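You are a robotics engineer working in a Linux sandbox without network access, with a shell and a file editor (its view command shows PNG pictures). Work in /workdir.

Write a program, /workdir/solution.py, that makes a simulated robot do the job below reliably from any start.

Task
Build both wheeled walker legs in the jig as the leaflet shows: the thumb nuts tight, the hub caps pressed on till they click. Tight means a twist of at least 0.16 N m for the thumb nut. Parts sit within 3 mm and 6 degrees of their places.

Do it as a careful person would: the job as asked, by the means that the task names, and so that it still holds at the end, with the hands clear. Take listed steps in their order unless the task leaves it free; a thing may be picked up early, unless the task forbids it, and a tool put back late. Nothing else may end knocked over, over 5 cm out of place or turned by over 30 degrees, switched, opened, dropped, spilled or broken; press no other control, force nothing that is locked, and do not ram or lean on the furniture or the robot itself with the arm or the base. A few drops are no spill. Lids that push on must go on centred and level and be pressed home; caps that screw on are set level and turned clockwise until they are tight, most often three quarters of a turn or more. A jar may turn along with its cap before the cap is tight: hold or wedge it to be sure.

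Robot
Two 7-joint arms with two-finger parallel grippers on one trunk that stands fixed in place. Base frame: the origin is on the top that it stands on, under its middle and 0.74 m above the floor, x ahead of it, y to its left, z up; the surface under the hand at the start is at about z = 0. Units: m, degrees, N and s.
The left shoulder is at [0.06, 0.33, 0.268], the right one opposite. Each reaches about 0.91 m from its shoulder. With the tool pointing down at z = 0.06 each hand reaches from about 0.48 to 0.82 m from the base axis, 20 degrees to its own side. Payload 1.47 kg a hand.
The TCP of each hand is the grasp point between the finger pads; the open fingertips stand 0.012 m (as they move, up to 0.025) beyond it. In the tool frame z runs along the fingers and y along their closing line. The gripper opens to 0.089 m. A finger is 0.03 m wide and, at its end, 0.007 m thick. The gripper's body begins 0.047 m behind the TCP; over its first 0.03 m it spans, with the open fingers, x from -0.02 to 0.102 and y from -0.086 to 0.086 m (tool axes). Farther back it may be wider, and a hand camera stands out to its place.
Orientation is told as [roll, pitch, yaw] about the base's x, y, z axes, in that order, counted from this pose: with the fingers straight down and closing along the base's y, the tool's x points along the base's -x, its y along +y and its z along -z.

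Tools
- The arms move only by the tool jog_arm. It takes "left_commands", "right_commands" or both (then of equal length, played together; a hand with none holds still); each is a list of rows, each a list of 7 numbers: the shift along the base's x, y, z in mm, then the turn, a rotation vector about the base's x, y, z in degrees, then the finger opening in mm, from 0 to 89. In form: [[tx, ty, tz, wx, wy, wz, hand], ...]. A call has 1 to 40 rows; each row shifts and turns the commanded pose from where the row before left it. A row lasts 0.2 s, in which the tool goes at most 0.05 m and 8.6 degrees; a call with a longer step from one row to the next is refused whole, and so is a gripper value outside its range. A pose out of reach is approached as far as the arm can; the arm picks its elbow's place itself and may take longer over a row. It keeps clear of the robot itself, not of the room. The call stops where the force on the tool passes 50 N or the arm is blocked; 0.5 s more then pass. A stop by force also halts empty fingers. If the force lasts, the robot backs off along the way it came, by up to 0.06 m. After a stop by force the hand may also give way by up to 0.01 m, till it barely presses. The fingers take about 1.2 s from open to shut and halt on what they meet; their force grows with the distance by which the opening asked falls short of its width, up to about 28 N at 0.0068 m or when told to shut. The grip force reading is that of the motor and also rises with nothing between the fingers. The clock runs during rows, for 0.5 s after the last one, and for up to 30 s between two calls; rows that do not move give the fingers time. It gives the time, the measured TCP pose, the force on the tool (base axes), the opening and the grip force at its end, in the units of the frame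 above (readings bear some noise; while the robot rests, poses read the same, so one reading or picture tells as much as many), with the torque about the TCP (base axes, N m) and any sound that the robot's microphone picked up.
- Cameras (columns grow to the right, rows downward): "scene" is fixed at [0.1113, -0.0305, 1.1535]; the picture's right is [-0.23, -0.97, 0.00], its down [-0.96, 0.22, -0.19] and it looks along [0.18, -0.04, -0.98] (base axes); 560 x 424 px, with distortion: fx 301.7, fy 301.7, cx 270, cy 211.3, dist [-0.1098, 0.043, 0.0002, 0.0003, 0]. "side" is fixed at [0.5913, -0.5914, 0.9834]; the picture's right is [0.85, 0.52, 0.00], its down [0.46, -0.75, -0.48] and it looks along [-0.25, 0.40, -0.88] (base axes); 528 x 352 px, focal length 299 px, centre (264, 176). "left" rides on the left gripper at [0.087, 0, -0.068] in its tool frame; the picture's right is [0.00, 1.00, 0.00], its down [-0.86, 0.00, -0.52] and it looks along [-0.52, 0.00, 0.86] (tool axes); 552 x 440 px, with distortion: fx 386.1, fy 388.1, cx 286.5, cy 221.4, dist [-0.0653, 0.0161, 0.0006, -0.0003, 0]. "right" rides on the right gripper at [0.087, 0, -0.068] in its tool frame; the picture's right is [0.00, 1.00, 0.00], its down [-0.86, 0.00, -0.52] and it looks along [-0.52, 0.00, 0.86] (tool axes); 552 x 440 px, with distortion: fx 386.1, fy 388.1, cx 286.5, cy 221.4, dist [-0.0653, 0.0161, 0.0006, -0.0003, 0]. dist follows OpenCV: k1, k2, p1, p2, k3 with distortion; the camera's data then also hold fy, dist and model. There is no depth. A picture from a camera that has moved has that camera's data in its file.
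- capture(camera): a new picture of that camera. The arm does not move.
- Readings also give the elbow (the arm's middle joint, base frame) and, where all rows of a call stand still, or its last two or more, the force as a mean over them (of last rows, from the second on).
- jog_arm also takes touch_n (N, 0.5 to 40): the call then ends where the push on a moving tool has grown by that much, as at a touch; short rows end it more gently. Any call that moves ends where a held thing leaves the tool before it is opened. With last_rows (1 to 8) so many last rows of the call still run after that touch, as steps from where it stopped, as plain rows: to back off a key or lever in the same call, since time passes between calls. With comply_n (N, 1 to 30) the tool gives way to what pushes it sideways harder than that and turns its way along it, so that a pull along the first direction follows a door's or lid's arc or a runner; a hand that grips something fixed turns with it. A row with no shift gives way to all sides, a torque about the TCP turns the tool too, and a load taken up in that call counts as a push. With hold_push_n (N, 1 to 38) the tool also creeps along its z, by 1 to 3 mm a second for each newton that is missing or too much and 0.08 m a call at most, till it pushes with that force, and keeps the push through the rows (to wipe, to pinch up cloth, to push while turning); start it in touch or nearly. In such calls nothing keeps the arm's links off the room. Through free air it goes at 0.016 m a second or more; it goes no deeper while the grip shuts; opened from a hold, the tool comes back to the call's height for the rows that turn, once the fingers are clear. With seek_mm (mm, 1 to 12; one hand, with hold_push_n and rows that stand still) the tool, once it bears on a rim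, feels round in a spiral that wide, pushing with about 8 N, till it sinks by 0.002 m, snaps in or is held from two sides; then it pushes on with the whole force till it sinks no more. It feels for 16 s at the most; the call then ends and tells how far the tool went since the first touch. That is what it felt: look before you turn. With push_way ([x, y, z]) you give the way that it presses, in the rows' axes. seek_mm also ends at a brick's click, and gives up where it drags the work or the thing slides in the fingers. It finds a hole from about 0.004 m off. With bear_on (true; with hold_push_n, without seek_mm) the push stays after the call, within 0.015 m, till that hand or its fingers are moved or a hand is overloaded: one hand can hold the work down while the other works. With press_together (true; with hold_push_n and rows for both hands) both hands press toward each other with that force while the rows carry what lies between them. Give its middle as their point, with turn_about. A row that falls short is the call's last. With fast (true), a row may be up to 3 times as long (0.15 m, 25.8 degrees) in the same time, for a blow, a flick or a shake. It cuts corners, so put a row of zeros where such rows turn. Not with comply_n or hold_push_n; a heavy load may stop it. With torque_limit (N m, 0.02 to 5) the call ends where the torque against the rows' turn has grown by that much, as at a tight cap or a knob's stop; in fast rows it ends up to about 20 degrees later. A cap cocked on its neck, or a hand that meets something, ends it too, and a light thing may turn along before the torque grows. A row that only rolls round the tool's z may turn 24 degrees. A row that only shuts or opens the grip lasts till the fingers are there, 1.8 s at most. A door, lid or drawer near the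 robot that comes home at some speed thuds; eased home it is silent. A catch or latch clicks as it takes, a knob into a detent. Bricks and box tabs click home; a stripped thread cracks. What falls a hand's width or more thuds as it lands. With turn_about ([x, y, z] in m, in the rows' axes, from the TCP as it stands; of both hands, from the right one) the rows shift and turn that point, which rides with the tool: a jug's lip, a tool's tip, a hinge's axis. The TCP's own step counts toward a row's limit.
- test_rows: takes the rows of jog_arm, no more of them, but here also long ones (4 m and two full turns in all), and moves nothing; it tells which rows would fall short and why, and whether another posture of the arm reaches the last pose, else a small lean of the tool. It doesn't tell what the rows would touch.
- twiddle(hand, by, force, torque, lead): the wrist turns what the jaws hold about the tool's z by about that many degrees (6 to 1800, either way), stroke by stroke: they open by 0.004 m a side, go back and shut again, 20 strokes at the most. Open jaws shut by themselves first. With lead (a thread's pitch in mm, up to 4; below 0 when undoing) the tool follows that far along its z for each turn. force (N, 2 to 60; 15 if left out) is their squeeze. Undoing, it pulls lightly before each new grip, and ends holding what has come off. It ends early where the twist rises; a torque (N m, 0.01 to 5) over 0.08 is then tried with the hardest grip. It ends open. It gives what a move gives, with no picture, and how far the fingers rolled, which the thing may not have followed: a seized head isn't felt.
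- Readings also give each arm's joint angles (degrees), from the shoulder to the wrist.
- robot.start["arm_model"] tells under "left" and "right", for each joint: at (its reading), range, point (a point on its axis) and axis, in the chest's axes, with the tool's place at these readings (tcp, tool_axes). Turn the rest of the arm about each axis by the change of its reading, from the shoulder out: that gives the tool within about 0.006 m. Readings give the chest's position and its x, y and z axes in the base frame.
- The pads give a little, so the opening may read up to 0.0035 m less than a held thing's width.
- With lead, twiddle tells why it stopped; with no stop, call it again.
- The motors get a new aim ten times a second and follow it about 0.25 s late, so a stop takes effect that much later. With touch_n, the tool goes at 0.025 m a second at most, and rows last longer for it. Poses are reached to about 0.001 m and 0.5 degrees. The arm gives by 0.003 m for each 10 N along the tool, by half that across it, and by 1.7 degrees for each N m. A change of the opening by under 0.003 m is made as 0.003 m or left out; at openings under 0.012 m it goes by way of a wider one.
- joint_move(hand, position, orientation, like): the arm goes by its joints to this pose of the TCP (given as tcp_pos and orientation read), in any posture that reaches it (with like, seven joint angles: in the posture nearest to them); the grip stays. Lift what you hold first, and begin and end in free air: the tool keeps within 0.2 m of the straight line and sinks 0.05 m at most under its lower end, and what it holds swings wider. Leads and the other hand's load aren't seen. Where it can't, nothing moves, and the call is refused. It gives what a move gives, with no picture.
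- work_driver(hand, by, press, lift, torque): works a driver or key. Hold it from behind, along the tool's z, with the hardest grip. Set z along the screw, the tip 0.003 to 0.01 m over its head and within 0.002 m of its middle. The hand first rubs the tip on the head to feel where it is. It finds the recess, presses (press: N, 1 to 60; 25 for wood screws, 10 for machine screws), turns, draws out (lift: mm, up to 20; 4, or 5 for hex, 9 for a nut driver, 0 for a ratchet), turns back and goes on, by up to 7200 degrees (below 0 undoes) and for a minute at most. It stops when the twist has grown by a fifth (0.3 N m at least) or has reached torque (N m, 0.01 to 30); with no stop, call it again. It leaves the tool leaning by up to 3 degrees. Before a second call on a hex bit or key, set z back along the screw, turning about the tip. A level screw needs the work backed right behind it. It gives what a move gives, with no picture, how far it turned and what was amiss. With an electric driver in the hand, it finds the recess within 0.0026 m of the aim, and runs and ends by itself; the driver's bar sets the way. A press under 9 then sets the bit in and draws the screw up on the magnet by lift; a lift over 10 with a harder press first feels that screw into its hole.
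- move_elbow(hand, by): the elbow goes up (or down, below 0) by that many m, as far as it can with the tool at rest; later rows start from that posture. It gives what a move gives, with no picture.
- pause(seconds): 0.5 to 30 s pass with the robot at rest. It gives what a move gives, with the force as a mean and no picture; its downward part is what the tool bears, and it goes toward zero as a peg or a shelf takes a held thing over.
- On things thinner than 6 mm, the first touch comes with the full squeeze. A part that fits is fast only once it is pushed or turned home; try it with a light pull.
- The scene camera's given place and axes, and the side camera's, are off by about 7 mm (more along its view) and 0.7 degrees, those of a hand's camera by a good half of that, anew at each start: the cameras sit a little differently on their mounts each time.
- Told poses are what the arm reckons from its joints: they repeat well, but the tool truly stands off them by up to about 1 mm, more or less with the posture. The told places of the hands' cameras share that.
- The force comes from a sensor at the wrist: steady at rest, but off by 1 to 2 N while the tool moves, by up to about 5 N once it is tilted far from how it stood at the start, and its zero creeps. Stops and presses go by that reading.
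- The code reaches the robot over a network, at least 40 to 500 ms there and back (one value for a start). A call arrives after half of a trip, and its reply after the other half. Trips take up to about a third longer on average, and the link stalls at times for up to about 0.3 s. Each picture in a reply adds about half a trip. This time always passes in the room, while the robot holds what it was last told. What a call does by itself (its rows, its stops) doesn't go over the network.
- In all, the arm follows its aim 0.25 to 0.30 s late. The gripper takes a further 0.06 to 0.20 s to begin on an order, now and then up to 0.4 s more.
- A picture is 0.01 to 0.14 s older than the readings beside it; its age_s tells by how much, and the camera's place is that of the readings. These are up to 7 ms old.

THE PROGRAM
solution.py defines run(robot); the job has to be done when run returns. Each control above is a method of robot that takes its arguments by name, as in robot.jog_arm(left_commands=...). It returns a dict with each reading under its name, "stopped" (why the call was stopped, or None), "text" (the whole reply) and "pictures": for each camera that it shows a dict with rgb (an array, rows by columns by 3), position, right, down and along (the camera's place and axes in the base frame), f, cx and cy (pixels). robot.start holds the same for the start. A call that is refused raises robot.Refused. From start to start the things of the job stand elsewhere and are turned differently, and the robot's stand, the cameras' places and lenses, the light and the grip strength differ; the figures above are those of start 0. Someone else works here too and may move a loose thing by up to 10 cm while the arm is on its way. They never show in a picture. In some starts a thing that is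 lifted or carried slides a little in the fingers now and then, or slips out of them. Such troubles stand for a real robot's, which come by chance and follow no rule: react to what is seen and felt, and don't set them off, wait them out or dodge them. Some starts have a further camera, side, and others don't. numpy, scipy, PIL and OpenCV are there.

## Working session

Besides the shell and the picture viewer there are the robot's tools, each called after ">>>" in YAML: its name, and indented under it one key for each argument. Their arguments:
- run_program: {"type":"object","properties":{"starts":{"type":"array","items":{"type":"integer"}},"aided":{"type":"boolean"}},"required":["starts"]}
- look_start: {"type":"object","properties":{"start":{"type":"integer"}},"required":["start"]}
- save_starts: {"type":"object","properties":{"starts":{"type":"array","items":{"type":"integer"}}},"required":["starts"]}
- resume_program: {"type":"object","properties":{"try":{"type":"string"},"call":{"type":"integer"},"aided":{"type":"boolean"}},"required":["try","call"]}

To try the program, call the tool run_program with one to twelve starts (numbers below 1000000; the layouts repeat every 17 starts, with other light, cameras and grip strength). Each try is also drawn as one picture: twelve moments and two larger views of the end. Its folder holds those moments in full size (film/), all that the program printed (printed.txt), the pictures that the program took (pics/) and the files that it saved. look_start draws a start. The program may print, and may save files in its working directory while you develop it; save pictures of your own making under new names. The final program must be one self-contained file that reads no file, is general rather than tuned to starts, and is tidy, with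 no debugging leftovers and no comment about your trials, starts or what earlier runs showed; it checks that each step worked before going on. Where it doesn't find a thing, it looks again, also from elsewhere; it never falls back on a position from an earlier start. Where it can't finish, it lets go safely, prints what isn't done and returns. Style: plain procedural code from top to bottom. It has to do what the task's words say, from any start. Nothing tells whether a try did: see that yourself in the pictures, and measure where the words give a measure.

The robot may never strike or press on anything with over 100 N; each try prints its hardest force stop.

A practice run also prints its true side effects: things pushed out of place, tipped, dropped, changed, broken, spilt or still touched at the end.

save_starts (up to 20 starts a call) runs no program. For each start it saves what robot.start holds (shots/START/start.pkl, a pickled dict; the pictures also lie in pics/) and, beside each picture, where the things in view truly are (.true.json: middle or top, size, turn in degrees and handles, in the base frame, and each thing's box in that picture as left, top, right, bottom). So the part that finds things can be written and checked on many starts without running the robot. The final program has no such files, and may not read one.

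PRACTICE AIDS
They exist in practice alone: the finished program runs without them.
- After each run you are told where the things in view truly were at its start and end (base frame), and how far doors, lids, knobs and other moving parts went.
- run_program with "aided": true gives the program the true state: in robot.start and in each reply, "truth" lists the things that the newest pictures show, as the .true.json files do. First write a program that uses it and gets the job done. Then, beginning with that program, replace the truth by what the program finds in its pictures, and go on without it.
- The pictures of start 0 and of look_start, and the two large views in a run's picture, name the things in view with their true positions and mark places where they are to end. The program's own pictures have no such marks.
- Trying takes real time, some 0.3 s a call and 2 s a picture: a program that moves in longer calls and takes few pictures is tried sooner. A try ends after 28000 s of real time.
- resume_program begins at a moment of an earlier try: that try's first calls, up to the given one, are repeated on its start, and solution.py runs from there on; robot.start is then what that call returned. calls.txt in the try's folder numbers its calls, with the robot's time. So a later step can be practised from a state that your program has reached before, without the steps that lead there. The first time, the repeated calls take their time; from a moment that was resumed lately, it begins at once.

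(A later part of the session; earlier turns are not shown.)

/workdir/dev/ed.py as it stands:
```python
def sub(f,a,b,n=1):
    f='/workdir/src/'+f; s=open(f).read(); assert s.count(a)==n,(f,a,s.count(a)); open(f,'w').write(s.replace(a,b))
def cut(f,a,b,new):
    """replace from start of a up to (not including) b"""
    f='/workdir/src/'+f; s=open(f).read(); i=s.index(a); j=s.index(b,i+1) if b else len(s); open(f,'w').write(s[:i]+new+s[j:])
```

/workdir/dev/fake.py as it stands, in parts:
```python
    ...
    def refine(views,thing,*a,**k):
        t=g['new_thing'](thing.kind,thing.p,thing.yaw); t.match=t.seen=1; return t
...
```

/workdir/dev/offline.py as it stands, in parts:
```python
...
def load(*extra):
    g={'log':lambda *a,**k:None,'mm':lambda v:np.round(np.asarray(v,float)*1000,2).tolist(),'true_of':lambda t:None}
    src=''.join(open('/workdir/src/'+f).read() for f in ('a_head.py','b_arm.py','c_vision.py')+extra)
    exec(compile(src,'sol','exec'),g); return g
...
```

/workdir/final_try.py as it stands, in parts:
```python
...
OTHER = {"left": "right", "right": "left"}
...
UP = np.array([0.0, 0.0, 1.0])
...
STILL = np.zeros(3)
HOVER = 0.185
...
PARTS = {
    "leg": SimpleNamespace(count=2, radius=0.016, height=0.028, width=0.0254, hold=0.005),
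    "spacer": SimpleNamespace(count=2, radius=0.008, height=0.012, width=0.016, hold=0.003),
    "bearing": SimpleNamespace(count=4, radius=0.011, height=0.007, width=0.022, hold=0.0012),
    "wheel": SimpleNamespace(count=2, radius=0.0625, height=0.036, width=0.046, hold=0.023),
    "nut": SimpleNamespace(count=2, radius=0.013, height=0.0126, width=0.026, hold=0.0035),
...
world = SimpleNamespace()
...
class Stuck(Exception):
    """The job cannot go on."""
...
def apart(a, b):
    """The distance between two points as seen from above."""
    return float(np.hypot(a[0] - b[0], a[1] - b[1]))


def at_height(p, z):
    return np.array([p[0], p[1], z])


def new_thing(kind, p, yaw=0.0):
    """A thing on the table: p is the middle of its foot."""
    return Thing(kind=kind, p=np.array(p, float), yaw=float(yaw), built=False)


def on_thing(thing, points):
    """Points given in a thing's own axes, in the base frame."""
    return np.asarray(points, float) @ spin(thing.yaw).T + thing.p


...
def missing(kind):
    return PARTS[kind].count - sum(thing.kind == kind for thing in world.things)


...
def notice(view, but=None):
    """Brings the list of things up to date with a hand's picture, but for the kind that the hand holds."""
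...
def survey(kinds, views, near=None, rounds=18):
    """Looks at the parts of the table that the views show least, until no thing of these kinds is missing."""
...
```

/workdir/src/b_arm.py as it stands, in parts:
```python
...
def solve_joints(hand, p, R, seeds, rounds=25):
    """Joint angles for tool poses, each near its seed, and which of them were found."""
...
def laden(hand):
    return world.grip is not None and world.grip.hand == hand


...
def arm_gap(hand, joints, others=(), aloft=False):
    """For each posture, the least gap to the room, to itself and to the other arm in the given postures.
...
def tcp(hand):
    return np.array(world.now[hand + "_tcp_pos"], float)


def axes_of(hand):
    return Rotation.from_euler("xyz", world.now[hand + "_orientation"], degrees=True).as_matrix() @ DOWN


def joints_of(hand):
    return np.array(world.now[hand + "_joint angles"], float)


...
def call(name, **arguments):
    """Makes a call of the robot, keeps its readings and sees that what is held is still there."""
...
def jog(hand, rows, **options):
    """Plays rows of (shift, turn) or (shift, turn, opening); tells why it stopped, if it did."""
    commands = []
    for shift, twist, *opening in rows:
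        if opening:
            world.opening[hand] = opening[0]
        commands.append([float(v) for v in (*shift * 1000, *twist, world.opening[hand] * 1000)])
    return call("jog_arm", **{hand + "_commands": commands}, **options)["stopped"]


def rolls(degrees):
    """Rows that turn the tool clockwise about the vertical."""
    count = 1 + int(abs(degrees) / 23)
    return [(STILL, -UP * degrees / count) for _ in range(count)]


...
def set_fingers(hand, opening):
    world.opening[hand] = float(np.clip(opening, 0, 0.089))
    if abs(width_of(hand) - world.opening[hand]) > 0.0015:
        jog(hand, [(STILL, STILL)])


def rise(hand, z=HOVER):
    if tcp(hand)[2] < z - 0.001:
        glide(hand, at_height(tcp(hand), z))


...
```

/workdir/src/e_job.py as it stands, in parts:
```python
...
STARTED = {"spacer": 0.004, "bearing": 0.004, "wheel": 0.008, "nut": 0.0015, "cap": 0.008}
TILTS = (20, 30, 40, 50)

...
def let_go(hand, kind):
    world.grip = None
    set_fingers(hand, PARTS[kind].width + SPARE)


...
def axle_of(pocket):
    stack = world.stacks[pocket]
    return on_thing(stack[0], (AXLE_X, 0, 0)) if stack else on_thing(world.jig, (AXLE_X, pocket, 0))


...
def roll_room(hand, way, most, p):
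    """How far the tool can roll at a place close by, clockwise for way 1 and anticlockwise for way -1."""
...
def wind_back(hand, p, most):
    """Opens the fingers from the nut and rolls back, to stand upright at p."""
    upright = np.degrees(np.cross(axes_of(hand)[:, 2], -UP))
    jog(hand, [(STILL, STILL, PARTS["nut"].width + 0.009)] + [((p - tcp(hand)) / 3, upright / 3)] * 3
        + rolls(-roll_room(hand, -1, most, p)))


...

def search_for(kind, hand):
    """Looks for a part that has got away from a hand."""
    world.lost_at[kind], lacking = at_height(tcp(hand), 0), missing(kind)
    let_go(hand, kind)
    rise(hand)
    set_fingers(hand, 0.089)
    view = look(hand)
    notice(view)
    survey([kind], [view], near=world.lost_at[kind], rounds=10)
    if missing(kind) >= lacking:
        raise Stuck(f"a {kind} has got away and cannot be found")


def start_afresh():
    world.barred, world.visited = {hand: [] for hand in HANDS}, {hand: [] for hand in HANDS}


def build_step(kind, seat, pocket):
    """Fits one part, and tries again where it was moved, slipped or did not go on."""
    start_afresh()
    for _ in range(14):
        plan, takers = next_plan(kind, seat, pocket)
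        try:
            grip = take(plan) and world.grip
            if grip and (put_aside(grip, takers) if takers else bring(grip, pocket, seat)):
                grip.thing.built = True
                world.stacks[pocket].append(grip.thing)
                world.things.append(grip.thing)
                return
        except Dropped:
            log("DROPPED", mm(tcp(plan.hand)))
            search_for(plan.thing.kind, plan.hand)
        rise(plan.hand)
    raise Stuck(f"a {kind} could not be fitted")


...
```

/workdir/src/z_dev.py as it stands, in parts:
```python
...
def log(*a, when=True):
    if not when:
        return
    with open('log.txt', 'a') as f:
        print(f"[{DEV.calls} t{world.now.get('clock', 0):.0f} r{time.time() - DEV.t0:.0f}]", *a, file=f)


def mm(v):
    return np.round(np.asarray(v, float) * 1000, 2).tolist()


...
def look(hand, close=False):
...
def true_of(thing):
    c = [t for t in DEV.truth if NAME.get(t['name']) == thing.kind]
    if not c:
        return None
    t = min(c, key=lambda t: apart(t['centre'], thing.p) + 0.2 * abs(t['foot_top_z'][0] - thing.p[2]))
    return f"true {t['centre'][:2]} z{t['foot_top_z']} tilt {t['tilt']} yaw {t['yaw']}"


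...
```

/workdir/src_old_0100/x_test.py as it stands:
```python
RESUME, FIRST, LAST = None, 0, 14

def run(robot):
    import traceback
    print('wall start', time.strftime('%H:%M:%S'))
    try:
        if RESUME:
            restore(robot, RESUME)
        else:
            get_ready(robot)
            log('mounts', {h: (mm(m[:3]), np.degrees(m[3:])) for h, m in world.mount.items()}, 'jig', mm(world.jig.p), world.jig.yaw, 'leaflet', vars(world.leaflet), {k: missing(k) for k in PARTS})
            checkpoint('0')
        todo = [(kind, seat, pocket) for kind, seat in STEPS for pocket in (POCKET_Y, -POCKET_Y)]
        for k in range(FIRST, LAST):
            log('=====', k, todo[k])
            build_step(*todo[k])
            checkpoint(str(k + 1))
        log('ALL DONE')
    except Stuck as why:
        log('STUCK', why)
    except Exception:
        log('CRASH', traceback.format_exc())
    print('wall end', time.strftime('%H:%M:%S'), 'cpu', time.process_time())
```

```bash
cd /workdir; cat src/c_vision.py src/d_find.py
```

```text
# ---------------------------------------------------------------- pictures

CAMERA_AT = np.array([0.0866, 0.0, -0.068])
CAMERA_AXES = np.array([[0, -0.8562, -0.5166], [1, 0, 0], [0, -0.5166, 0.8562]])
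CAMERA_AXES /= np.linalg.norm(CAMERA_AXES, axis=0)

# Weights on the logarithms of red, green and blue.
RED, YELLOW, BLUE = np.array([1.0, -1, 0]), np.array([0.5, 0.5, -1]), np.array([-1.0, 0, 1])
PINK, BRIGHT, WHITE = np.array([0.5, -1, 0.5]), np.ones(3) / 3, np.array([0.0, 0, 1])


def circle(radius, z, count=40):
    a = np.arange(count) * 2 * np.pi / count
    return np.c_[radius * np.cos(a), radius * np.sin(a), np.full(count, z)]


def lathe(*rings):
    return np.vstack([circle(radius, z) for radius, z in rings])


def box(x0, x1, y0, y1, z0, z1):
    return np.array([[x, y, z] for x in (x0, x1) for y in (y0, y1) for z in (z0, z1)], float)


def jig_blocks():
    """The corners of the twelve red blocks, each with its lead-in towards the leg."""
    def block(inner, sign, a, b, order):
        profile = [(0, 0.012), (0.0108, 0.012), (0.0108, 0.0258), (0.0028, 0.0258), (0, 0.0219)]
        return np.array([[inner + sign * u, w, z] for u, z in profile for w in (a, b)])[:, order]

    blocks = []
    for y in (-POCKET_Y, POCKET_Y):
        for s in (-1, 1):
            blocks.append(block(y + s * 0.0169, s, -0.1296, -0.0999, [1, 0, 2]))
            blocks.append(block(y + s * 0.0149, s, 0.1113, 0.1329, [1, 0, 2]))
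        blocks.append(block(-0.1357, -1, y - 0.0119, y + 0.0119, [0, 1, 2]))
        blocks.append(block(0.1360, 1, y - 0.0098, y + 0.0098, [0, 1, 2]))
    return blocks


# Each look is a list of convex shapes, with the tint that is stronger inside than outside.
LOOKS = {
    "jig": [(box(-PLATE[0], PLATE[0], -PLATE[1], PLATE[1], 0, PLATE[2]), -BLUE)] + [(b, RED) for b in jig_blocks()],
    "leg": [(circle(0.0034, 0.0266, 16) + [x, 0, 0], -BRIGHT) for x in HOLES_X],
    "spacer": [(lathe((0.0079, 0), (0.0079, 0.012)), None), (circle(0.0079, 0.012), None),
               (circle(0.0045, 0.012), -BRIGHT)],
    "bearing": [(circle(0.0093, 0.007), RED), (circle(0.0064, 0.007), -RED)],
    "wheel": [(circle(0.0506, 0.0248, 80), -BRIGHT), (circle(0.005, 0.0305), -BRIGHT)],
    "nut": [(lathe((0.0128, 0.003), (0.0128, 0.0126)), YELLOW), (circle(0.0041, 0.0126), -BRIGHT)],
    "cap": [(lathe((0.023, 0), (0.0229, 0.0224), (0.0219, 0.024)), BLUE)],
    "board": [(box(-0.085, 0.085, -0.0275, 0.0275, 0, 0.012), -BLUE)],
    "leaflet": [(np.array([[x, y, z] for x, z in ((0, 0.004), (0.150, 0.265)) for y in (-0.21, 0.21)]), BRIGHT)],
}


def project(view, points):
    """The pixels of points in the base frame."""
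    local = (np.asarray(points) - view.p) @ view.R
    depth = np.maximum(local[..., 2], 1e-3)
    x, y, k = np.clip(local[..., 0] / depth, -3, 3), np.clip(local[..., 1] / depth, -3, 3), view.dist
    r2 = x * x + y * y
    gain = 1 + r2 * (k[0] + r2 * k[1])
    return view.centre + view.focal * np.stack([x * gain + 2 * k[2] * x * y + k[3] * (r2 + 2 * x * x),
                                                y * gain + k[2] * (r2 + 2 * y * y) + 2 * k[3] * x * y], -1)


def pixels(image, uv, outside=0.0):
    uv = np.asarray(uv, np.float32)
    grid = uv if uv.ndim == 3 else uv.reshape(1, -1, 2)
    values = cv2.remap(image, grid[..., 0], grid[..., 1], cv2.INTER_LINEAR, borderValue=(outside,) * 3)
    return values if uv.ndim == 3 else values[0]


def mounted(view, mount):
    """The view with its camera placed on the tool by the given correction."""
    return SimpleNamespace(**{**vars(view), "p": view.tool_p + view.tool_R @ (CAMERA_AT + mount[:3]),
                              "R": view.tool_R @ CAMERA_AXES @ turn(mount[3:])})


def arm_shapes(view):
    """The mast and the arms as convex shapes, but for the hand that carries the camera."""
    balls = [MAST_BALLS[(np.linalg.norm(MAST_BALLS[:, :3] - view.p, axis=1) > 0.2) | (view.camera in HANDS)]]
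    for arm in HANDS:
        centres, radii, link = arm_balls(arm, joints_of(arm), with_load=False)
        balls.append(np.c_[centres[0], radii][(link < 5) | (arm != view.camera)])
    sphere = lathe((0.55, -0.9), (0.9, -0.55), (1.05, 0), (0.9, 0.55), (0.55, 0.9))[::3]
    return [ball[:3] + sphere * ball[3] for ball in np.vstack(balls)]


def finger_shapes(view):
    half, tip = width_of(view.camera) / 2, tip_depth(width_of(view.camera))
    return [box(-0.0175, 0.0175, s * (half - 0.002), s * (half + reach), tip + back, tip + front) @ view.tool_R.T
            + view.tool_p for s in (-1, 1)
            for reach, front, back in ((0.009, 0.002, -0.02), (0.015, -0.016, -0.045), (0.04, -0.034, -0.06))]


def mask(view, shapes):
    """1 where none of the shapes stands in the picture's way."""
    clear = np.zeros(view.rgb.shape[:2], np.uint8)
    clear[3:-3, 3:-3] = 1
    for shape in shapes:
        shape = shape[(shape - view.p) @ view.R[:, 2] > 0.02]
        if len(shape) > 3:
            cv2.fillConvexPoly(clear, cv2.convexHull(project(view, shape).round().astype(np.int32)), 0)
    return clear.astype(np.float32)


def make_view(picture, camera, close=False):
    """A picture with its camera's place, taken at the present readings; of close things, only fingers hide any."""
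    axes = Rotation.from_matrix(np.array([picture["right"], picture["down"], picture["along"]], float).T)
    view = SimpleNamespace(
        rgb=cv2.GaussianBlur(np.asarray(picture["rgb"], np.float32), (0, 0), 0.6), camera=camera,
        p=np.array(picture["position"], float), R=axes.as_matrix(),
        focal=np.array([picture["f"], picture.get("fy", picture["f"])]),
        centre=np.array([picture["cx"], picture["cy"]]), dist=np.array(picture.get("dist", np.zeros(5))))
    if camera in HANDS:
        view.tool_p, view.tool_R = tcp(camera), view.R @ CAMERA_AXES.T
        view = mounted(view, world.mount[camera])
    view.clear = mask(view, (finger_shapes(view) if camera in HANDS else []) + ([] if close else arm_shapes(view)))
    return view


def look(camera, close=False):
    call("pause", seconds=0.5)
    return make_view(world.robot.capture(camera=camera)["pictures"][camera], camera, close)


# ---------------------------------------------------------------- fitting outlines to edges

def outline(view, corners):
    """Points along a convex shape's outline, as weights on its corners, and their outward normals."""
    uv = project(view, corners)
    first = cv2.convexHull(uv.astype(np.float32), returnPoints=False)[:, 0]
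    second = np.roll(first, -1)
    sides = uv[second] - uv[first]
    lengths = np.linalg.norm(sides, axis=1) + 1e-9
    ends = np.cumsum(lengths)
    along = np.linspace(0, ends[-1], int(np.clip(ends[-1] / 2.5, 16, 120)), endpoint=False)
    side = np.minimum(np.searchsorted(ends, along, "right"), len(first) - 1)
    share = ((ends[side] - along) / lengths[side])[:, None]
    pick = np.eye(len(corners))
    weights = share * pick[first[side]] + (1 - share) * pick[second[side]]
    return weights, np.c_[sides[side, 1], -sides[side, 0]] / lengths[side, None]


def find_edges(view, uv, normals, tint, reach):
    """Where the tint falls off along each normal, in pixels; by how much; and whether that is in view."""
    steps = np.arange(-reach - 2, reach + 2.01, 0.5)
    line = uv[:, None] + steps[:, None] * normals[:, None]
    rgb = pixels(view.rgb, line)
    log = np.log(rgb + 4)
    fall = log[:, 2:-6] - log[:, 6:-2]
    fall = np.linalg.norm(fall, axis=2) if tint is None else fall @ tint
    best = np.argmax(fall * (1 - 0.4 * (steps[4:-4] / reach) ** 2), 1)
    rows = np.arange(len(uv))
    across = rgb[rows[:, None], best[:, None] + np.arange(9)]
    jump = across[:, 0] - across[:, -1]
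    inside = np.einsum("nkc,nc->nk", across - across[:, -1:], jump) / (np.sum(jump * jump, 1)[:, None] + 1e-6)
    offsets = steps[best] + 0.5 * (np.clip(inside, 0, 1).sum(1) - 0.5)
    return offsets, fall[rows, best], pixels(view.clear, line).min(1) > 0.99


def fit(scene, start, spread, reaches):
    """Fits numbers so that the shapes which scene(numbers) lists as (view, corners, tint) lie on their edges.

    Gives the numbers, and for each shape the share of its outline that is in view and the share found there.
    """
    start, spread = np.array(start, float), np.array(spread, float)
    x = start.copy()
    for reach in reaches:
        marks, in_view = [], []
        for view, corners, tint in scene(x):
            weights, normals = outline(view, corners)
            uv = project(view, weights @ corners)
            offsets, strength, seen = find_edges(view, uv, normals, tint, reach)
            keep = seen & (strength > 0.07)
            marks.append((weights[keep], normals[keep], (uv + offsets[:, None] * normals)[keep]))
            in_view.append((seen.mean(), max(seen.sum(), 1)))

        def misses(numbers):
            return [np.sum((project(view, weights @ corners) - edges) * normals, 1) if len(edges) else np.zeros(0)
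                    for (view, corners, _), (weights, normals, edges) in zip(scene(numbers), marks)]

        miss = np.concatenate(misses(x))
        slopes = np.array([np.concatenate(misses(x + 1e-3 * nudge)) - miss for nudge in np.diag(spread)]).T * 1e3
        step = np.zeros(len(x))
        for _ in range(6):
            trust = 4 / (1 + ((miss + slopes @ step) / (0.22 * reach)) ** 2)
            step = -np.linalg.solve(slopes.T @ (slopes * trust[:, None]) + np.eye(len(x)),
                                    slopes.T @ (trust * miss) + (x - start) / spread)
        x = x + spread * step
    found = [np.sum(np.abs(miss) < 0.9) / count for miss, (_, count) in zip(misses(x), in_view)]
    return x, np.array([share for share, _ in in_view]), np.array(found)


def refine(views, thing, shapes=None, reaches=(8, 4, 2.5, 2), rise_spread=1e-6):
    """The thing fitted to the views, with the share of its outline that was found as its match."""
    shapes = LOOKS[thing.kind] if shapes is None else shapes

    def scene(x):
        placed = [(corners @ spin(x[3]).T + x[:3], tint) for corners, tint in shapes]
        return [(view, corners, tint) for view in views for corners, tint in placed]

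    turned = thing.kind in ("jig", "leg", "board", "leaflet")
    x, seen, found = fit(scene, [*thing.p, thing.yaw], [0.005, 0.005, rise_spread, 3 if turned else 1e-6], reaches)
    fitted = new_thing(thing.kind, x[:3], x[3])
    fitted.seen, fitted.match = seen.mean(), float(seen @ found / max(seen.sum(), 1e-6))
    return fitted


# ---------------------------------------------------------------- spotting things in a picture

CELL = 0.0015


def ring_probes(inner, outer, tint, scale, count=12):
    return [(a[:2], b[:2], tint / scale) for a, b in zip(circle(inner, 0, count), circle(outer, 0, count))]


def border_probes(half_x, half_y, margin, tint, scale):
    probes = []
    for s in (-1, 1):
        probes += [((x, s * (half_y - margin)), (x, s * (half_y + margin)), tint / scale)
                   for x in np.linspace(margin - half_x, half_x - margin, 6)]
        probes += [((s * (half_x - margin), y), (s * (half_x + margin), y), tint / scale)
                   for y in np.linspace(margin - half_y, half_y - margin, 4)]
    return probes


def leg_probes():
    holes = [((x, 0), (x + s * 0.009, 0), -BRIGHT / 0.5) for x in HOLES_X for s in (-1, 1)]
    return holes + [((x, s * 0.007), (x, s * 0.034), -BRIGHT / 0.3) for x in (-0.128, -0.102, 0.122) for s in (-1, 1)]


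def jig_probes():
    middles = [block.mean(0)[:2] for block in jig_blocks()]
    blocks = [(m, (np.sign(m[0]) * 0.085, m[1]), RED / 0.35) for m in middles]
    return border_probes(*PLATE[:2], 0.014, -BLUE, 0.35) + 2 * blocks


# The height at which a thing is sought, its possible yaws, and pairs of points of which the first has more of a tint.
PROBES = {
    "jig": (0.020, np.arange(-16, 17, 2), jig_probes()),
    "board": (0.012, np.arange(0, 180, 5), border_probes(0.085, 0.0275, 0.009, -BLUE, 0.5)),
    "leg": (0.0266, np.arange(0, 360, 3), leg_probes()),
    "wheel": (0.025, [0], ring_probes(0.042, 0.056, -BRIGHT, 0.5, 24)),
    "cap": (0.022, [0], ring_probes(0.015, 0.040, BLUE, 0.5)),
    "nut": (0.011, [0], ring_probes(0.009, 0.022, YELLOW, 0.5) + ring_probes(0, 0.009, -BRIGHT, 0.4, 4)),
    "bearing": (0.007, [0], ring_probes(0.0078, 0.0145, PINK, 0.15) + ring_probes(0.0078, 0.002, PINK, 0.15, 8)),
    "spacer": (0.012, [0], ring_probes(0.006, 0.014, WHITE, 0.2) + ring_probes(0.006, 0, WHITE, 0.4, 6)),
}


def in_plain_view(view, points):
    """Whether points are in the picture, near enough, not seen at a flat angle and not behind the robot."""
    rays = points - view.p
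    distance = np.linalg.norm(rays, axis=-1)
    steep = (-rays[..., 2] > 0.55 * distance) & (rays @ view.R[:, 2] > 0.6 * distance)
    return steep & (pixels(view.clear, project(view, points)) > 0.99)


def spot(view, kind, foot=0.0, least=0.6, area=None):
    """Places in a picture that look like a kind of thing standing at a height, best first.

    area is the (lowest, highest) x and y of the thing's middle; else all that the camera sees is searched.
    """
    height, yaws, probes = PROBES[kind]
    margin = int(max(np.linalg.norm(point) for probe in probes for point in probe[:2]) / CELL) + 2
    if area is None:
        coarse = np.dstack([*np.mgrid[-0.3:1.0:0.02, -1.0:1.0:0.02], np.full((65, 100), foot + height)])
        seen = coarse[in_plain_view(view, coarse)][:, :2]
        if not len(seen):
            return []
        area = seen.min(0) - 0.02, seen.max(0) + 0.02
    xs, ys = (low + CELL * np.arange(-margin, margin + (high - low) / CELL) for low, high in zip(*area))
    points = np.dstack([*np.meshgrid(xs, ys, indexing="ij"), np.full((len(xs), len(ys)), foot + height)])
    log = np.log(pixels(view.rgb, project(view, points)) + 4)
    plain = in_plain_view(view, points)
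    tints = {tuple(tint): np.where(plain, log @ tint, np.nan).astype(np.float32) for _, _, tint in probes}

    def shifted(tint, point, yaw):
        i, j = margin + np.round(spin(yaw)[:2, :2] @ point / CELL).astype(int)
        return tints[tuple(tint)][i:i + len(xs) - 2 * margin, j:j + len(ys) - 2 * margin]

    best = np.zeros((len(xs) - 2 * margin, len(ys) - 2 * margin), np.float32)
    best_yaw = best.copy()
    for yaw in yaws:
        total, count = np.zeros_like(best), np.zeros_like(best)
        for inside, outside, tint in probes:
            contrast = np.clip(shifted(tint, inside, yaw) - shifted(tint, outside, yaw), -1, 1)
            known = contrast == contrast
            np.add(total, contrast, out=total, where=known)
            count += known
        score = cv2.GaussianBlur(total / np.maximum(count, (0.4 if kind == "jig" else 0.9) * len(probes)), (0, 0), 0.7)
        best_yaw[score > best], best = yaw, np.maximum(best, score)
    things = []
    while best.max() > least and len(things) < 6:
        i, j = np.unravel_index(np.argmax(best), best.shape)
        things.append(new_thing(kind, (xs[i + margin], ys[j + margin], foot), best_yaw[i, j]))
        things[-1].score = float(best[i, j])
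        cv2.circle(best, (int(j), int(i)), int(0.6 * margin), 0, -1)
    return things


def spot_jig(views):
    """The jig, from the picture that shows it best."""
    area = [0.1, -0.4], [0.7, 0.4]
    seen = [(jig.score + 0.1 * (view.camera in HANDS), k, jig)
            for k, view in enumerate(views) for jig in spot(view, "jig", least=0.8, area=area)[:1]]
    if not seen:
        return None
    _, k, jig = max(seen)
    if views[k].camera in HANDS:
        jig = refine(views[k:k + 1], jig, reaches=(12, 8, 4, 2.5), rise_spread=0.006)
    return new_thing("jig", at_height(jig.p, 0), jig.yaw)


# ---------------------------------------------------------------- knowing where things lie

def loose(kind):
    return [thing for thing in world.things if thing.kind == kind and not thing.built]


def missing(kind):
    return PARTS[kind].count - sum(thing.kind == kind for thing in world.things)


def over_jig(points, margin=0.0):
    return (np.abs(seen_from(world.jig, points)[..., :2]) < PLATE[:2] + margin).all(-1)


def on_table(points, margin=0.0):
    """Whether points lie over the table, and not over the leaflet or the robot's feet."""
    x, y, _ = np.moveaxis(points - world.jig.p, -1, 0)
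    inside = (x > TABLE_NEAR + margin) & (x < TABLE_FAR - margin) & (np.abs(y) < TABLE_SIDE - margin)
    u, v, _ = np.moveaxis(seen_from(world.leaflet, points), -1, 0)
    inside &= (u < -margin) | (np.abs(v) > 0.21 + margin)
    for foot, radius in ((SHOULDER["left"], 0.06), (SHOULDER["right"], 0.06), (np.zeros(3), 0.04)):
        inside &= np.linalg.norm((points - foot)[..., :2], axis=-1) > radius + margin
    return inside


def behind_leaflet(view, points):
    """Whether the leaflet stands between the camera and points."""
    way = view.p + np.linspace(0.3, 1, 15).reshape(-1, *[1] * np.ndim(points)) * (points - view.p)
    x, y, z = np.moveaxis(seen_from(world.leaflet, way), -1, 0)
    return ((np.abs(y) < 0.215) & (z < 0.27) & (0.5 * z < 0.866 * x + 0.005)).any(0)


def rim_of(thing, margin=0.0):
    """Points round a thing, at its top."""
    part, half = PARTS[thing.kind], {"leg": 0.12, "board": 0.06}.get(thing.kind, 0)
    ring = circle(part.radius + margin, part.height, 12)
    return on_thing(thing, ring + np.sign(ring) * [half, 0, 0])


def shows(view, thing):
    rim = rim_of(thing, 0.006)
    return in_plain_view(view, rim).all() and not behind_leaflet(view, rim).any()


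def leg_agrees(view, leg, stations_needed):
    """Whether a leg's tube is plain next to the axle and has its holes beyond, which only holds one way round."""
    stations = [[(x + along, 0, 0.0266) for along in (-0.007, 0, 0.007)] for x in (-0.065, -0.040, *HOLES_X)]
    points = on_thing(leg, stations)
    before, at, after = np.log(pixels(view.rgb, project(view, points)) + 4).mean(2).T
    seen, dark = in_plain_view(view, points).all(1), np.minimum(before, after) - at
    rough = np.sum((np.abs(before - after) + np.maximum(dark, 0))[:2][seen[:2]])
    return seen[:stations_needed].all() and rough < 0.4 and (dark[2:][seen[2:]] > 0.3).all()


def still_there(view, fitted):
    return fitted.match > 0.45 and (fitted.kind != "leg" or leg_agrees(view, fitted, 0))


def sightings(view, kind, foot, area=None):
    """The things of a kind that a hand's picture shows beyond doubt."""
    things = []
    for guess in spot(view, kind, foot, 0.6 if kind == "leg" else 0.72, area):
        if not on_table(guess.p) or behind_leaflet(view, guess.p):
            continue
        if kind == "leg":
            turned = new_thing(kind, on_thing(guess, (2 * HOLES_X[2], 0, 0)), guess.yaw + 180)
            fits = [refine([view], way) for way in (guess, turned)]
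            fits = [leg for leg in fits if leg.match > 0.8 and leg_agrees(view, leg, 5)]
        else:
            fits = [refine([view], guess)]
        things += [thing for thing in fits if thing.match > (0.7 if kind == "spacer" else 0.6) and thing.seen > 0.55
                   and all(apart(thing.p, other.p) > 0.01 for other in things)][:1]
    return things


def support(p):
    """The height of the table, or of the jig or a board, at a place."""
    on_board = any((np.abs(seen_from(board, p)[:2]) < (0.085, 0.0275)).all() for board in loose("board"))
    return PLATE[2] if on_board or over_jig(p) else 0.0


def strays(view, kind):
    """Small things of a kind that lie anywhere and are not known yet."""
    known = [thing.p + UP * PARTS[thing.kind].height / 2 for thing in world.things
             if thing.kind not in ("board", "leg") and (thing.built or thing.kind != "wheel")]
    found = []
    for foot in (PLATE[2], 0.0):
        for thing in sightings(view, kind, foot):
            middle = thing.p + UP * PARTS[kind].height / 2
            ray = (middle - view.p) / np.linalg.norm(middle - view.p)
            if support(thing.p) == foot and all(np.linalg.norm(np.cross(p - middle, ray)) > 0.012 for p in known):
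                known.append(middle)
                found.append(thing)
    return sorted(found, key=lambda thing: -thing.match)


def forget(thing):
    world.things.remove(thing)
    world.lost_at[thing.kind] = thing.p


def notice(view, but=None):
    """Brings the list of things up to date with a hand's picture, but for the kind that the hand holds."""
    for kind in ("board", "leg", "wheel", "cap", "nut", "bearing", "spacer"):
        if kind == but or (not loose(kind) and missing(kind) == 0):
            continue
        if kind in ("bearing", "spacer"):
            pegs = [on_thing(board, (k * PEG_PITCH, 0, PEG_SEAT)) for board in loose("board") for k in (-1, 0, 1)]
            fresh = [thing for peg in pegs
                     for thing in sightings(view, kind, PEG_SEAT, (peg[:2] - 0.008, peg[:2] + 0.008))[:1]]
        else:
            fresh = [thing for thing in sightings(view, kind, 0.0) if not over_jig(thing.p)]
        alike = loose("bearing") if kind == "spacer" else []
        fresh, unseen = [thing for thing in fresh if all(apart(thing.p, other.p) > 0.01 for other in alike)], []
        for thing in loose(kind):
            world.things.remove(thing)
            if any(apart(thing.p, other.p) < 1.8 * PARTS[kind].radius for other in fresh + alike):
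                continue
            if not shows(view, thing):
                unseen.append(thing)
            elif still_there(view, again := refine([view], thing)):
                fresh.append(again)
            else:
                world.lost_at[kind] = thing.p
        unseen.sort(key=lambda thing: -min((apart(thing.p, other.p) for other in fresh), default=0))
        world.things += (sorted(fresh, key=lambda thing: -thing.match) + unseen)[:missing(kind)]
        if kind in world.lost_at and kind not in ("board", "leg", "wheel") and missing(kind) > 0:
            world.things += strays(view, kind)[:missing(kind)]


# ---------------------------------------------------------------- looking round

def best_plan(hands, poses, **options):
    plans = [choose_posture(hand, poses, **options) for hand in hands]
    return min((plan for plan in plans if plan), key=lambda plan: plan.cost, default=None)


def find_jig(views):
    """The jig from the first views or, failing that, from new ones with the hands raised and turned."""
    for degrees in (50, 50, -150, -50, 0):
        jig = spot_jig(views)
        if jig:
            return jig
        for hand in HANDS:
            jog(hand, [(UP * 0.025, STILL)] + rolls(degrees), touch_n=8)
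        views = [look(camera) for camera in (*HANDS, "scene")]
    raise Stuck("the jig cannot be found")


def tour(hand):
    """Views of the jig from all round: high ones from well to the side of it, and low ones."""
    views = []
    set_fingers(hand, 0.089)
    for z, yaw, aside in ((HOVER, 0, 0.11), (HOVER, 90, -0.11), (HOVER, 180, 0.11), (HOVER, 270, -0.11),
                          (0.09, 300, 0), (0.09, 180, 0), (0.09, 60, 0)):
        poses = [(on_thing(world.jig, (x, y, z)) + tool_axes(yaw + more)[:, 1] * aside * share, tool_axes(yaw + more),
                  20 * abs(x + 0.04) + abs(more) / 15 + 6 * (1 - share))
                 for x in (-0.04, -0.01, 0.02) for y in (-0.02, 0.02) for more in range(-30, 31, 15)
                 for share in (1, 0.6)]
        plan = choose_posture(hand, poses, top=HOVER)
        if plan and travel(plan) and not glide(hand, plan.p, plan.R, step=0.012):
            views.append(look(hand))
    rise(hand)
    if len(views) < 3:
        raise Stuck(f"the {hand} hand cannot look at the jig")
    return views


def calibrate(views):
    """Finds how each camera sits on its hand and where the jig stands, which each arm reckons a little differently."""
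    def scene(x):
        own, shapes = dict(zip(HANDS, x[:16].reshape(2, 8))), []
        for view in views:
            moved, place = mounted(view, own[view.camera][:6]), at_height(own[view.camera][6:], 0)
            shapes += [(moved, corners @ spin(x[16]).T + place, tint) for corners, tint in LOOKS["jig"]]
        return shapes

    start = 2 * [*np.zeros(6), *world.jig.p[:2]] + [world.jig.yaw]
    x, seen, found = fit(scene, start, 2 * ([0.006] * 3 + [0.012] * 3 + [0.006] * 2) + [1.0], (20, 14, 9, 5, 3, 2, 2))
    log("calibrated", mm(x[6:8]), mm(x[14:16]), round(x[16], 2), round(seen @ found / seen.sum(), 2), len(views))
    if seen @ found < 0.6 * seen.sum():
        raise Stuck("the cameras' views do not fit the jig")
    world.mount = {"left": x[:6], "right": x[8:14]}
    world.jig = new_thing("jig", at_height((x[6:8] + x[14:16]) / 2, 0), x[16])


def find_leaflet():
    """Looks at the leaflet behind the jig, which until then counts as wide enough to cover any place of it."""
    middle = on_thing(world.leaflet, (0.1, 0, 0.13))
    for _ in range(3):
        poses = []
        for p in on_thing(world.jig, world.rng.uniform([-0.15, -0.15, 0.26], [0.0, 0.15, 0.42], (60, 3))):
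            x, y, z = middle - p
            R = tool_axes(np.degrees(np.arctan2(y, x)), 24 - np.degrees(np.arctan2(np.hypot(x, y), -z)))
            poses.append((p, R, 10 * abs(y) + 30 * max(0.4 - np.hypot(x, z), 0)))
        plan = best_plan(HANDS, poses)
        if plan and travel(plan):
            view = look(plan.hand)
            guesses = [new_thing("leaflet", on_thing(world.jig, (x, y, 0)))
                       for x in (0.175, 0.195) for y in np.arange(-0.1, 0.11, 0.02)]
            leaflet = max((refine([view], guess, reaches=(14, 8, 4, 2.5)) for guess in guesses),
                          key=lambda fitted: fitted.match * fitted.seen)
            log("leaflet", mm(leaflet.p), round(leaflet.yaw, 1), round(leaflet.match, 2), round(leaflet.seen, 2))
            if leaflet.match * leaflet.seen > 0.66:
                world.leaflet, leaflet.half_width = leaflet, 0.222
                return


def survey(kinds, views, near=None, rounds=18):
    """Looks at the parts of the table that the views show least, until no thing of these kinds is missing."""
    grid = np.dstack([*np.mgrid[-0.42:0.4:0.03, -0.6:0.61:0.03], np.zeros((28, 41))]).reshape(-1, 3) + world.jig.p
    grid = grid[on_table(grid, 0.01)]
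    if near is None:
        x, y, _ = (grid - world.jig.p).T
        likely = np.exp(-(x / 0.3) ** 4 - (y / 0.55) ** 4) * ~over_jig(grid) + 0.01
    else:
        likely = np.exp(-np.sum((grid - near)[:, :2] ** 2, 1) / 0.15 ** 2) + 0.02
    stands = [(at_height(p, z), tool_axes(yaw)) for p in grid[::7] for z in (0.22, 0.29) for yaw in range(0, 360, 30)]
    aims = np.array([p - R[:, 0] * 0.3 * (p[2] - 0.15) for p, R in stands])
    covers = np.exp(-(np.sum((aims[:, None] - grid)[..., :2] ** 2, 2) / 0.15 ** 2) ** 2)
    for _ in range(rounds):
        sought = [kind for kind in kinds if missing(kind) > 0]
        if not sought:
            return
        ring = circle(0.09 if {"leg", "board", "wheel"} & set(sought) else 0.03, 0.02, 8) + grid[:, None]
        times = sum((in_plain_view(view, ring) & ~behind_leaflet(view, ring)).all(1) for view in views)
        gain = covers @ (likely * 0.1 ** times)
        gain /= gain.max()
        plan = None
        for least in (0.75, 0.45, 0.2):
            good = np.flatnonzero(gain > least)
            plan = plan or best_plan(HANDS, [(*stands[k], 8 * (1 - gain[k])) for k in good])
        if plan is None:
            return
        likely = likely * (1 - 0.5 * np.exp(-np.sum((grid - plan.p)[:, :2] ** 2, 1) / 0.12 ** 2))
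        set_fingers(plan.hand, 0.089)
        if travel(plan):
            views.append(look(plan.hand))
            notice(views[-1])
```

```bash
cd /workdir; cat src/z_dev.py src/x_test.py build.sh dev/ed.py dev/strip.py; ls runs | tail -30
```

```text
# ================================================================ development hooks
import pickle, time, os
np.set_printoptions(precision=4, suppress=True, linewidth=200)
NAME = {'walker leg': 'leg', 'spacer': 'spacer', 'ball bearing': 'bearing', 'walker wheel': 'wheel', 'thumb nut': 'nut',
        'hub cap': 'cap', 'left parts board': 'board', 'right parts board': 'board'}
DEV = SimpleNamespace(n=0, calls=0, truth=[], t0=time.time())


def log(*a, when=True):
    if not when:
        return
    with open('log.txt', 'a') as f:
        print(f"[{DEV.calls} t{world.now.get('clock', 0):.0f} r{time.time() - DEV.t0:.0f}]", *a, file=f)


def mm(v):
    return np.round(np.asarray(v, float) * 1000, 2).tolist()


_call = call
def call(name, **arguments):
    DEV.calls += 1
    try:
        return _call(name, **arguments)
    finally:
        r = world.now
        extra = {k: v for k, v in r.items() if not k.startswith(('left_', 'right_', 'chest', 'head', 'stop')) and 'joints allow' not in k and k not in ('text', 'clock', 'pictures', 'truth')}
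        if any(word in r['text'].lower() for word in ('click', 'crack', 'thud', 'sound', 'heard')):
            log('    SOUND', [line for line in r['text'].splitlines() if any(word in line.lower() for word in ('click', 'crack', 'thud', 'sound', 'heard'))])
        if (r['stopped'] and 'changed by as much' not in r['stopped']) or extra:
            log('   ', name, 'stopped:', (r['stopped'] or '')[:90], extra)


def look(hand, close=False):
    call("pause", seconds=0.5)
    DEV.calls += 1
    r = world.robot.capture(camera=hand)
    DEV.truth = r.get('truth', [])
    v = make_view(r["pictures"][hand], hand, close)
    v.n = DEV.calls
    d = dict(vars(v)); d['rgb'] = r["pictures"][hand]['rgb']; d['clear'] = np.packbits(v.clear > 0); d['truth'] = DEV.truth
    d['now'] = {k: x for k, x in world.now.items() if k not in ('pictures', 'arm_model')}
    if SAVE_VIEWS:
        pickle.dump(d, open(f'view_{DEV.calls:04d}.pkl', 'wb'))
    return v


def true_of(thing):
    c = [t for t in DEV.truth if NAME.get(t['name']) == thing.kind]
    if not c:
        return None
    t = min(c, key=lambda t: apart(t['centre'], thing.p) + 0.2 * abs(t['foot_top_z'][0] - thing.p[2]))
    return f"true {t['centre'][:2]} z{t['foot_top_z']} tilt {t['tilt']} yaw {t['yaw']}"


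def plain(x):
    if isinstance(x, SimpleNamespace):
        return ('ns', type(x).__name__, {k: plain(v) for k, v in vars(x).items()})
    if isinstance(x, list):
        return [plain(v) for v in x]
    if isinstance(x, dict):
        return {k: plain(v) for k, v in x.items()}
    return x


def unplain(x):
    if isinstance(x, tuple) and x and isinstance(x[0], str) and x[0] == 'ns':
        return (Thing if x[1] == 'Thing' else SimpleNamespace)(**{k: unplain(v) for k, v in x[2].items()})
    if isinstance(x, list):
        return [unplain(v) for v in x]
    if isinstance(x, dict):
        return {k: unplain(v) for k, v in x.items()}
    return x


def checkpoint(tag):
    log('CHECKPOINT', tag)
    state = {k: plain(v) for k, v in vars(world).items() if k not in ('robot', 'now', 'heard', 'grip')}
    pickle.dump((DEV.calls, state), open(f'state_{tag}.pkl', 'wb'))


def restore(robot, path):
    DEV.calls, state = pickle.load(open(path, 'rb'))
    vars(world).update({k: unplain(v) for k, v in state.items()})
    world.robot, world.now, world.heard, world.grip = robot, robot.start, '', None
    world.lost_at = getattr(world, 'lost_at', {})
    start_afresh()
    for pocket, stack in world.stacks.items():
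        stack[:] = [min((t for t in world.things if t.kind == s.kind and t.built), key=lambda t: np.linalg.norm(t.p - s.p)) for s in stack]


SAVE_VIEWS = True
RESUME, FIRST, LAST = None, 0, 14

_build_step, _get_ready, _run = build_step, get_ready, run
DEV.step = 0


def get_ready():
    if RESUME:
        return restore(world.robot, RESUME)
    _get_ready()
    log('mounts', {h: (mm(m[:3]), np.degrees(m[3:])) for h, m in world.mount.items()}, 'jig', mm(world.jig.p), world.jig.yaw, 'leaflet', vars(world.leaflet), {k: missing(k) for k in PARTS})
    checkpoint('0')


def build_step(*a):
    k = DEV.step
    DEV.step += 1
    if FIRST <= k < LAST:
        log('=====', k, a)
        try:
            _build_step(*a)
        except Exception as why:
            log('STUCK', why)
            raise
        checkpoint(str(k + 1))
        log('ALL DONE', when=k == 13)


def run(robot):
    import traceback
    try:
        _run(robot)
    except Exception:
        log('CRASH', traceback.format_exc())
#!/bin/sh
# usage: build.sh [job files...]
cd /workdir; cat src/a_head.py src/b_arm.py src/c_vision.py src/d_find.py "$@" > solution.py; python3 -m py_compile solution.py
def sub(f,a,b,n=1):
    f='/workdir/src/'+f; s=open(f).read(); assert s.count(a)==n,(f,a,s.count(a)); open(f,'w').write(s.replace(a,b))
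def cut(f,a,b,new):
    """replace from start of a up to (not including) b"""
    f='/workdir/src/'+f; s=open(f).read(); i=s.index(a); j=s.index(b,i+1) if b else len(s); open(f,'w').write(s[:i]+new+s[j:])
"""Writes the final program: the sources without their log lines."""
import re,sys
s=''.join(open('/workdir/src/'+f).read() for f in ('a_head.py','b_arm.py','c_vision.py','d_find.py','e_job.py'))
s=''.join(l for l in s.splitlines(True) if not re.match(r'\s*log\(',l)).rstrip()+'\n'
out=sys.argv[1] if len(sys.argv)>1 else '/workdir/solution.py'
open(out,'w').write(s); compile(s,out,'exec')
for k,l in enumerate(s.splitlines(),1):
    if len(l)>120: print('long',k,len(l),l[:70])
    if re.search(r'\b(mm|true_of|DEV)\b\s*[(.]',l): print('dev',k,l)
print(len(s.splitlines()),'lines')
013_start111
013_start112
013_start113
013_start115
013_start116
014_start108
015_start119
015_start121
015_start123
015_start124
015_start125
015_start127
015_start129
015_start130
015_start131
015_start132
015_start134
015_start135
016_start119
016_start129
016_start130
016_start131
016_start135
016_start137
016_start139
016_start143
016_start145
016_start146
016_start149
016_start150
```

```bash
cd /workdir; for f in runs/01[3-6]_*/log.txt; do grep -B3 "DROPPED" $f | sed "s|^|$(basename $(dirname $f)) |" | cut -c1-200; done | head -80
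```

```text
015_start125 [150 t285 r662] leg right high [115.11, -434.8, -0.0] 190.06 low [-0.33, -0.26, -0.0] m1.00 s0.60 both [-0.2, -0.22, -0.48] m1.00 true [0.115, -0.435] z[0.0, 0.09] tilt 0 yaw 100.0
015_start125 [155 t293 r676] gripped 0.0216 18.9 at [40.56, -0.0, 43.75] seen [0.23, -0.1, -0.16] 1.0
015_start125 [156 t294 r680]     jog_arm stopped: stopped in row 3 (right hand): the held thing left the tool; the commanded pose is now the {}
015_start125 [156 t294 r680] DROPPED [154.5, -428.0, 54.0]
015_start131 [367 t715 r1718] wheel left high [433.78, 43.93, 0.0] 0.0 low [-0.16, -0.31, 0.0] m0.85 s0.95 both [-0.13, -0.25, 0.17] m0.94 true [0.434, 0.043] z[0.0, 0.036] tilt 0 yaw -162.0
015_start131 [372 t723 r1736] gripped 0.0468 23.7 at [0.27, 0.0, 46.63] seen [0.72, 0.09, 0.0] 0.64
015_start131 [373 t725 r1741]     jog_arm stopped: stopped in row 7 (left hand): the held thing left the tool; the commanded pose is now the  {}
015_start131 [373 t725 r1741] DROPPED [434.1, 44.6, 117.0]
016_start129 [311 t568 r1121] bearing in place? [-3.88, 1.26, 0.0] -0.0 m0.12 s1.00 true [0.11, 0.017] z[0.073, 0.082] tilt 3 yaw -6.0
016_start129 [314 t571 r1126] bearing in place? [0.08, 5.74, 0.0] 0.0 m0.23 s1.00 true [0.11, 0.017] z[0.073, 0.082] tilt 3 yaw -6.0
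016_start129 [317 t575 r1131] bearing in place? [0.38, -5.34, 0.0] 0.0 m0.17 s1.00 true [0.11, 0.017] z[0.073, 0.082] tilt 3 yaw -6.0
016_start129 [317 t575 r1131] DROPPED [124.9, 17.1, 185.0]
016_start135 [216 t408 r734]    held [1.94, 0.01, -0.0] 0.66
016_start135 [218 t412 r742]     SOUND ['heard: thud']
016_start135 [218 t412 r742]     joint_move stopped: stopped (left hand): the held thing left the tool; the commanded pose is now the measured  {'heard': 'thud'}
016_start135 [218 t412 r742] DROPPED [298.6, 180.0, 183.6]
016_start135 --
016_start135 [264 t497 r892] bearing in place? [5.07, -11.97, -0.0] 0.0 m0.14 s1.00 true [0.263, 0.011] z[0.074, 0.082] tilt 2 yaw 116.0
016_start135 [267 t500 r897] bearing in place? [-1.06, 4.04, 0.0] 0.0 m0.20 s1.00 true [0.263, 0.011] z[0.074, 0.082] tilt 2 yaw 116.0
016_start135 [270 t504 r903] bearing in place? [-6.19, 4.39, 0.0] -0.0 m0.10 s1.00 true [0.263, 0.011] z[0.074, 0.082] tilt 2 yaw 116.0
016_start135 [270 t504 r903] DROPPED [274.7, 12.0, 185.0]
```

```bash
cd /workdir; cat > /tmp/e.py <<'EOF'
import sys; sys.path.insert(0,'dev')
from ed import *
sub('e_job.py','''    upright = np.degrees(np.cross(axes_of(hand)[:, 2], -UP))
    jog(hand, [(STILL, STILL, PARTS["nut"].width + 0.009)] + [((p - tcp(hand)) / 3, upright / 3)] * 3
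        + rolls(-roll_room(hand, -1, most, p)))
''','''    set_fingers(hand, PARTS["nut"].width + 0.009)
    upright = np.degrees(np.cross(axes_of(hand)[:, 2], -UP))
    jog(hand, [((p - tcp(hand)) / 3, upright / 3)] * 3 + rolls(-roll_room(hand, -1, most, p)))
''')
sub('e_job.py','''        rise(hand)
        set_fingers(hand, 0.089)


def run(robot):''','''        rise(hand)
        set_fingers(hand, 0.089)
        p = at_height(tcp(hand), HOVER + 0.08)
        q, found = solve_joints(hand, p, axes_of(hand), joints_of(hand))
        if found[0] and arm_gap(hand, q, [joints_of(OTHER[hand])])[0] > 0.015:
            rise(hand, p[2])


def run(robot):''')
EOF
python3 /tmp/e.py; grep -n "opening" src/b_arm.py | head -30; grep -n "(STILL, STILL, " src/*.py; grep -h "pressed\|press " runs/016_*/log.txt | grep -v "   press" | awk '{print $5,$6,$7,$8}' | sort | uniq -c | sort -k3 -n | awk '{printf "%s %s %s; ", $1,$2,$3}'
```

```text
38:def tip_depth(opening):
40:    return float(np.interp(opening, [0, 0.008, 0.018, 0.036, 0.046, 0.060, 0.075, 0.089],
44:def gripper_balls(opening):
46:    tip, half = tip_depth(opening), opening / 2
53:        balls += [(0, s * (half + 0.016), tip - 0.056, 0.018), (0, s * (0.040 + 0.3 * opening), -0.062, 0.021),
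114:    tool = gripper_balls(world.opening[hand])
236:    """Plays rows of (shift, turn) or (shift, turn, opening); tells why it stopped, if it did."""
238:    for shift, twist, *opening in rows:
239:        if opening:
240:            world.opening[hand] = opening[0]
241:        commands.append([float(v) for v in (*shift * 1000, *twist, world.opening[hand] * 1000)])
270:def set_fingers(hand, opening):
271:    world.opening[hand] = float(np.clip(opening, 0, 0.089))
272:    if abs(width_of(hand) - world.opening[hand]) > 0.0015:
1 -0.0 ; 1 -0.4 snap; 1 -0.6 snap; 1 -1.2 ; 1 -3.5 ; 1 -3.9 ; 1 0.1 snap; 1 0.3 ; 1 0.4 ; 1 0.5 ; 2 -0.2 snap; 2 -0.5 ; 2 -0.5 snap; 2 -0.7 snap; 2 -0.8 ; 2 0.2 ; 2 0.6 ; 3 -0.1 snap; 3 -0.3 snap; 3 0.0 snap; 4 0.0 ; 5 -0.2 ; 6 0.1 ; 7 -0.3 ; 7 -0.4 ; 7 -0.6 ; 9 -0.1 ; 
```

```bash
cd /workdir; cat > /tmp/e.py <<'EOF'
import sys; sys.path.insert(0,'dev')
from ed import *
cut('b_arm.py','''    """Plays rows of (shift, turn) or''','''    return call("jog_arm"''','''    """Plays rows of (shift, turn); tells why it stopped, if it did."""
    commands = [[float(v) for v in (*shift * 1000, *twist, world.opening[hand] * 1000)] for shift, twist in rows]
''')
cut('e_job.py','def search_for(','def start_afresh','''def landed(view, kind, seat, pocket):
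    """The part that has fallen into its pocket or onto its axle, if the picture shows one there."""
    place = on_thing(world.jig, (0, pocket, 0)) if kind == "leg" else axle_of(pocket)
    guess = new_thing(kind, at_height(place, LANDS_AT.get(kind, seat)), world.jig.yaw)
    thing = refine([view], guess)
    log("landed?", mm(thing.p - guess.p), f"m{thing.match:.2f} s{thing.seen:.2f}", true_of(thing))
    return [thing] if thing.seen > 0.4 and thing.match > 0.6 and apart(thing.p, guess.p) < 0.004 else []


def search_for(hand, kind, seat, pocket):
    """Looks for a part that has got away from a hand."""
    world.lost_at[kind], lacking = at_height(tcp(hand), 0), missing(kind)
    let_go(hand, kind)
    rise(hand)
    set_fingers(hand, 0.089)
    view = look(hand)
    world.things += landed(view, kind, seat, pocket)
    notice(view)
    survey([kind], [view], near=world.lost_at[kind], rounds=10)
    if missing(kind) >= lacking:
        raise Stuck(f"a {kind} has got away and cannot be found")


''')
sub('e_job.py','search_for(plan.thing.kind, plan.hand)','search_for(plan.hand, plan.thing.kind, seat, pocket)')
sub('e_job.py','TILTS = (20','LANDS_AT = {"bearing": 0.1004, "nut": 0.0983, "cap": 0.0855}\nTILTS = (20')
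EOF
python3 /tmp/e.py; head -5 runs/016_start137/calls.txt | cut -c1-200; ls runs/016_start137 | grep -v view_ | tr '\n' ' '; grep -h "entered" runs/016_*/log.txt | cut -c1-100 | awk '{print $7}' | tr -d ']' | sort -n | tr '\n' ' '
```

```text
1 4.7 s joint_move
2 5.5 s jog_arm
3 6.7 s pause
4 6.8 s capture
5 9.7 s joint_move
calls.txt film film.png log.txt pics printed.txt solution.py state_0.pkl state_1.pkl state_10.pkl state_11.pkl state_12.pkl state_13.pkl state_14.pkl state_2.pkl state_3.pkl state_4.pkl state_5.pkl state_6.pkl state_7.pkl state_8.pkl state_9.pkl 90.26 90.54 90.58 90.67 91.06 91.09 91.16 91.16 91.17 91.2 91.2 91.24 91.26 91.28 91.28 91.37 91.37 91.38 91.39 91.47 91.48 91.63 91.64 91.66 91.66 91.67 91.73 91.75 91.77 91.78 91.79 91.81 91.81 91.83 91.87 91.89 91.91 91.95 92.01 92.07 92.15 92.19 92.22 92.25 92.29 92.34 92.35 92.36 92.47 92.48 92.57 92.59 92.63 92.69 92.71 92.74 92.74 92.84 92.87 93.0 93.12 93.38 97.68 97.71 97.86 97.91 98.21 98.37 98.45 98.51 98.64 98.8 98.88 98.93 99.02 99.03 99.08 99.28 99.39 99.42 99.44 99.47 99.52 99.61 99.7 99.81 99.82 99.82 99.95 100.1 100.15 100.15 100.17 100.2 100.28 100.3 100.35 100.36 100.43 100.49 100.53 100.56 100.6 100.66 100.71 100.74 100.78 100.81 100.83 100.86 100.86 100.91 100.94 101.08 101.08 101.1 101.15 101.21 101.28 101.32 101.44 101.5 101.69 101.94 102.78 102.79 102.89 103.09 103.59 
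```

```bash
cd /workdir; cat > /tmp/e.py <<'EOF'
import sys; sys.path.insert(0,'dev')
from ed import *
sub('e_job.py','''    world.lost_at[kind], lacking = at_height(tcp(hand), 0), missing(kind)
    let_go(hand, kind)''','''    world.lost_at[kind], lacking, slipped = at_height(tcp(hand), 0), missing(kind), laden(hand)
    let_go(hand, kind)''')
sub('e_job.py','''    world.things += landed(view, kind, seat, pocket)
''','''    if slipped:
        world.things += landed(view, kind, seat, pocket)
''')
EOF
python3 /tmp/e.py; for s in 137 139 143 149; do ls runs/016_start$s/pics | head -3 | tr '\n' ' '; python3 -c "
import json,glob
f=sorted(glob.glob('runs/016_start$s/pics/*left.json'))[0]; print(f, json.load(open(f)).get('position'))"; tail -1 runs/016_start$s/calls.txt; grep -h "ALL DONE" runs/016_start$s/log.txt; done
```

```text
000_left.json 000_left.png 000_right.json runs/016_start137/pics/000_left.json [0.3698, -0.0828, 0.3414]
622 1106.7 s capture
[622 t1107 r2372] ALL DONE
000_left.json 000_left.png 000_right.json runs/016_start139/pics/000_left.json [0.3757, 0.0096, 0.3297]
631 1173.7 s capture
[633 t1174 r2482] ALL DONE
000_left.json 000_left.png 000_right.json runs/016_start143/pics/000_left.json [0.4131, 0.0007, 0.3998]
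653 1167.6 s capture
[653 t1168 r2334] ALL DONE
000_left.json 000_left.png 000_right.json runs/016_start149/pics/000_left.json [0.3675, -0.0841, 0.3519]
720 1325.2 s capture
[722 t1325 r2665] ALL DONE
```

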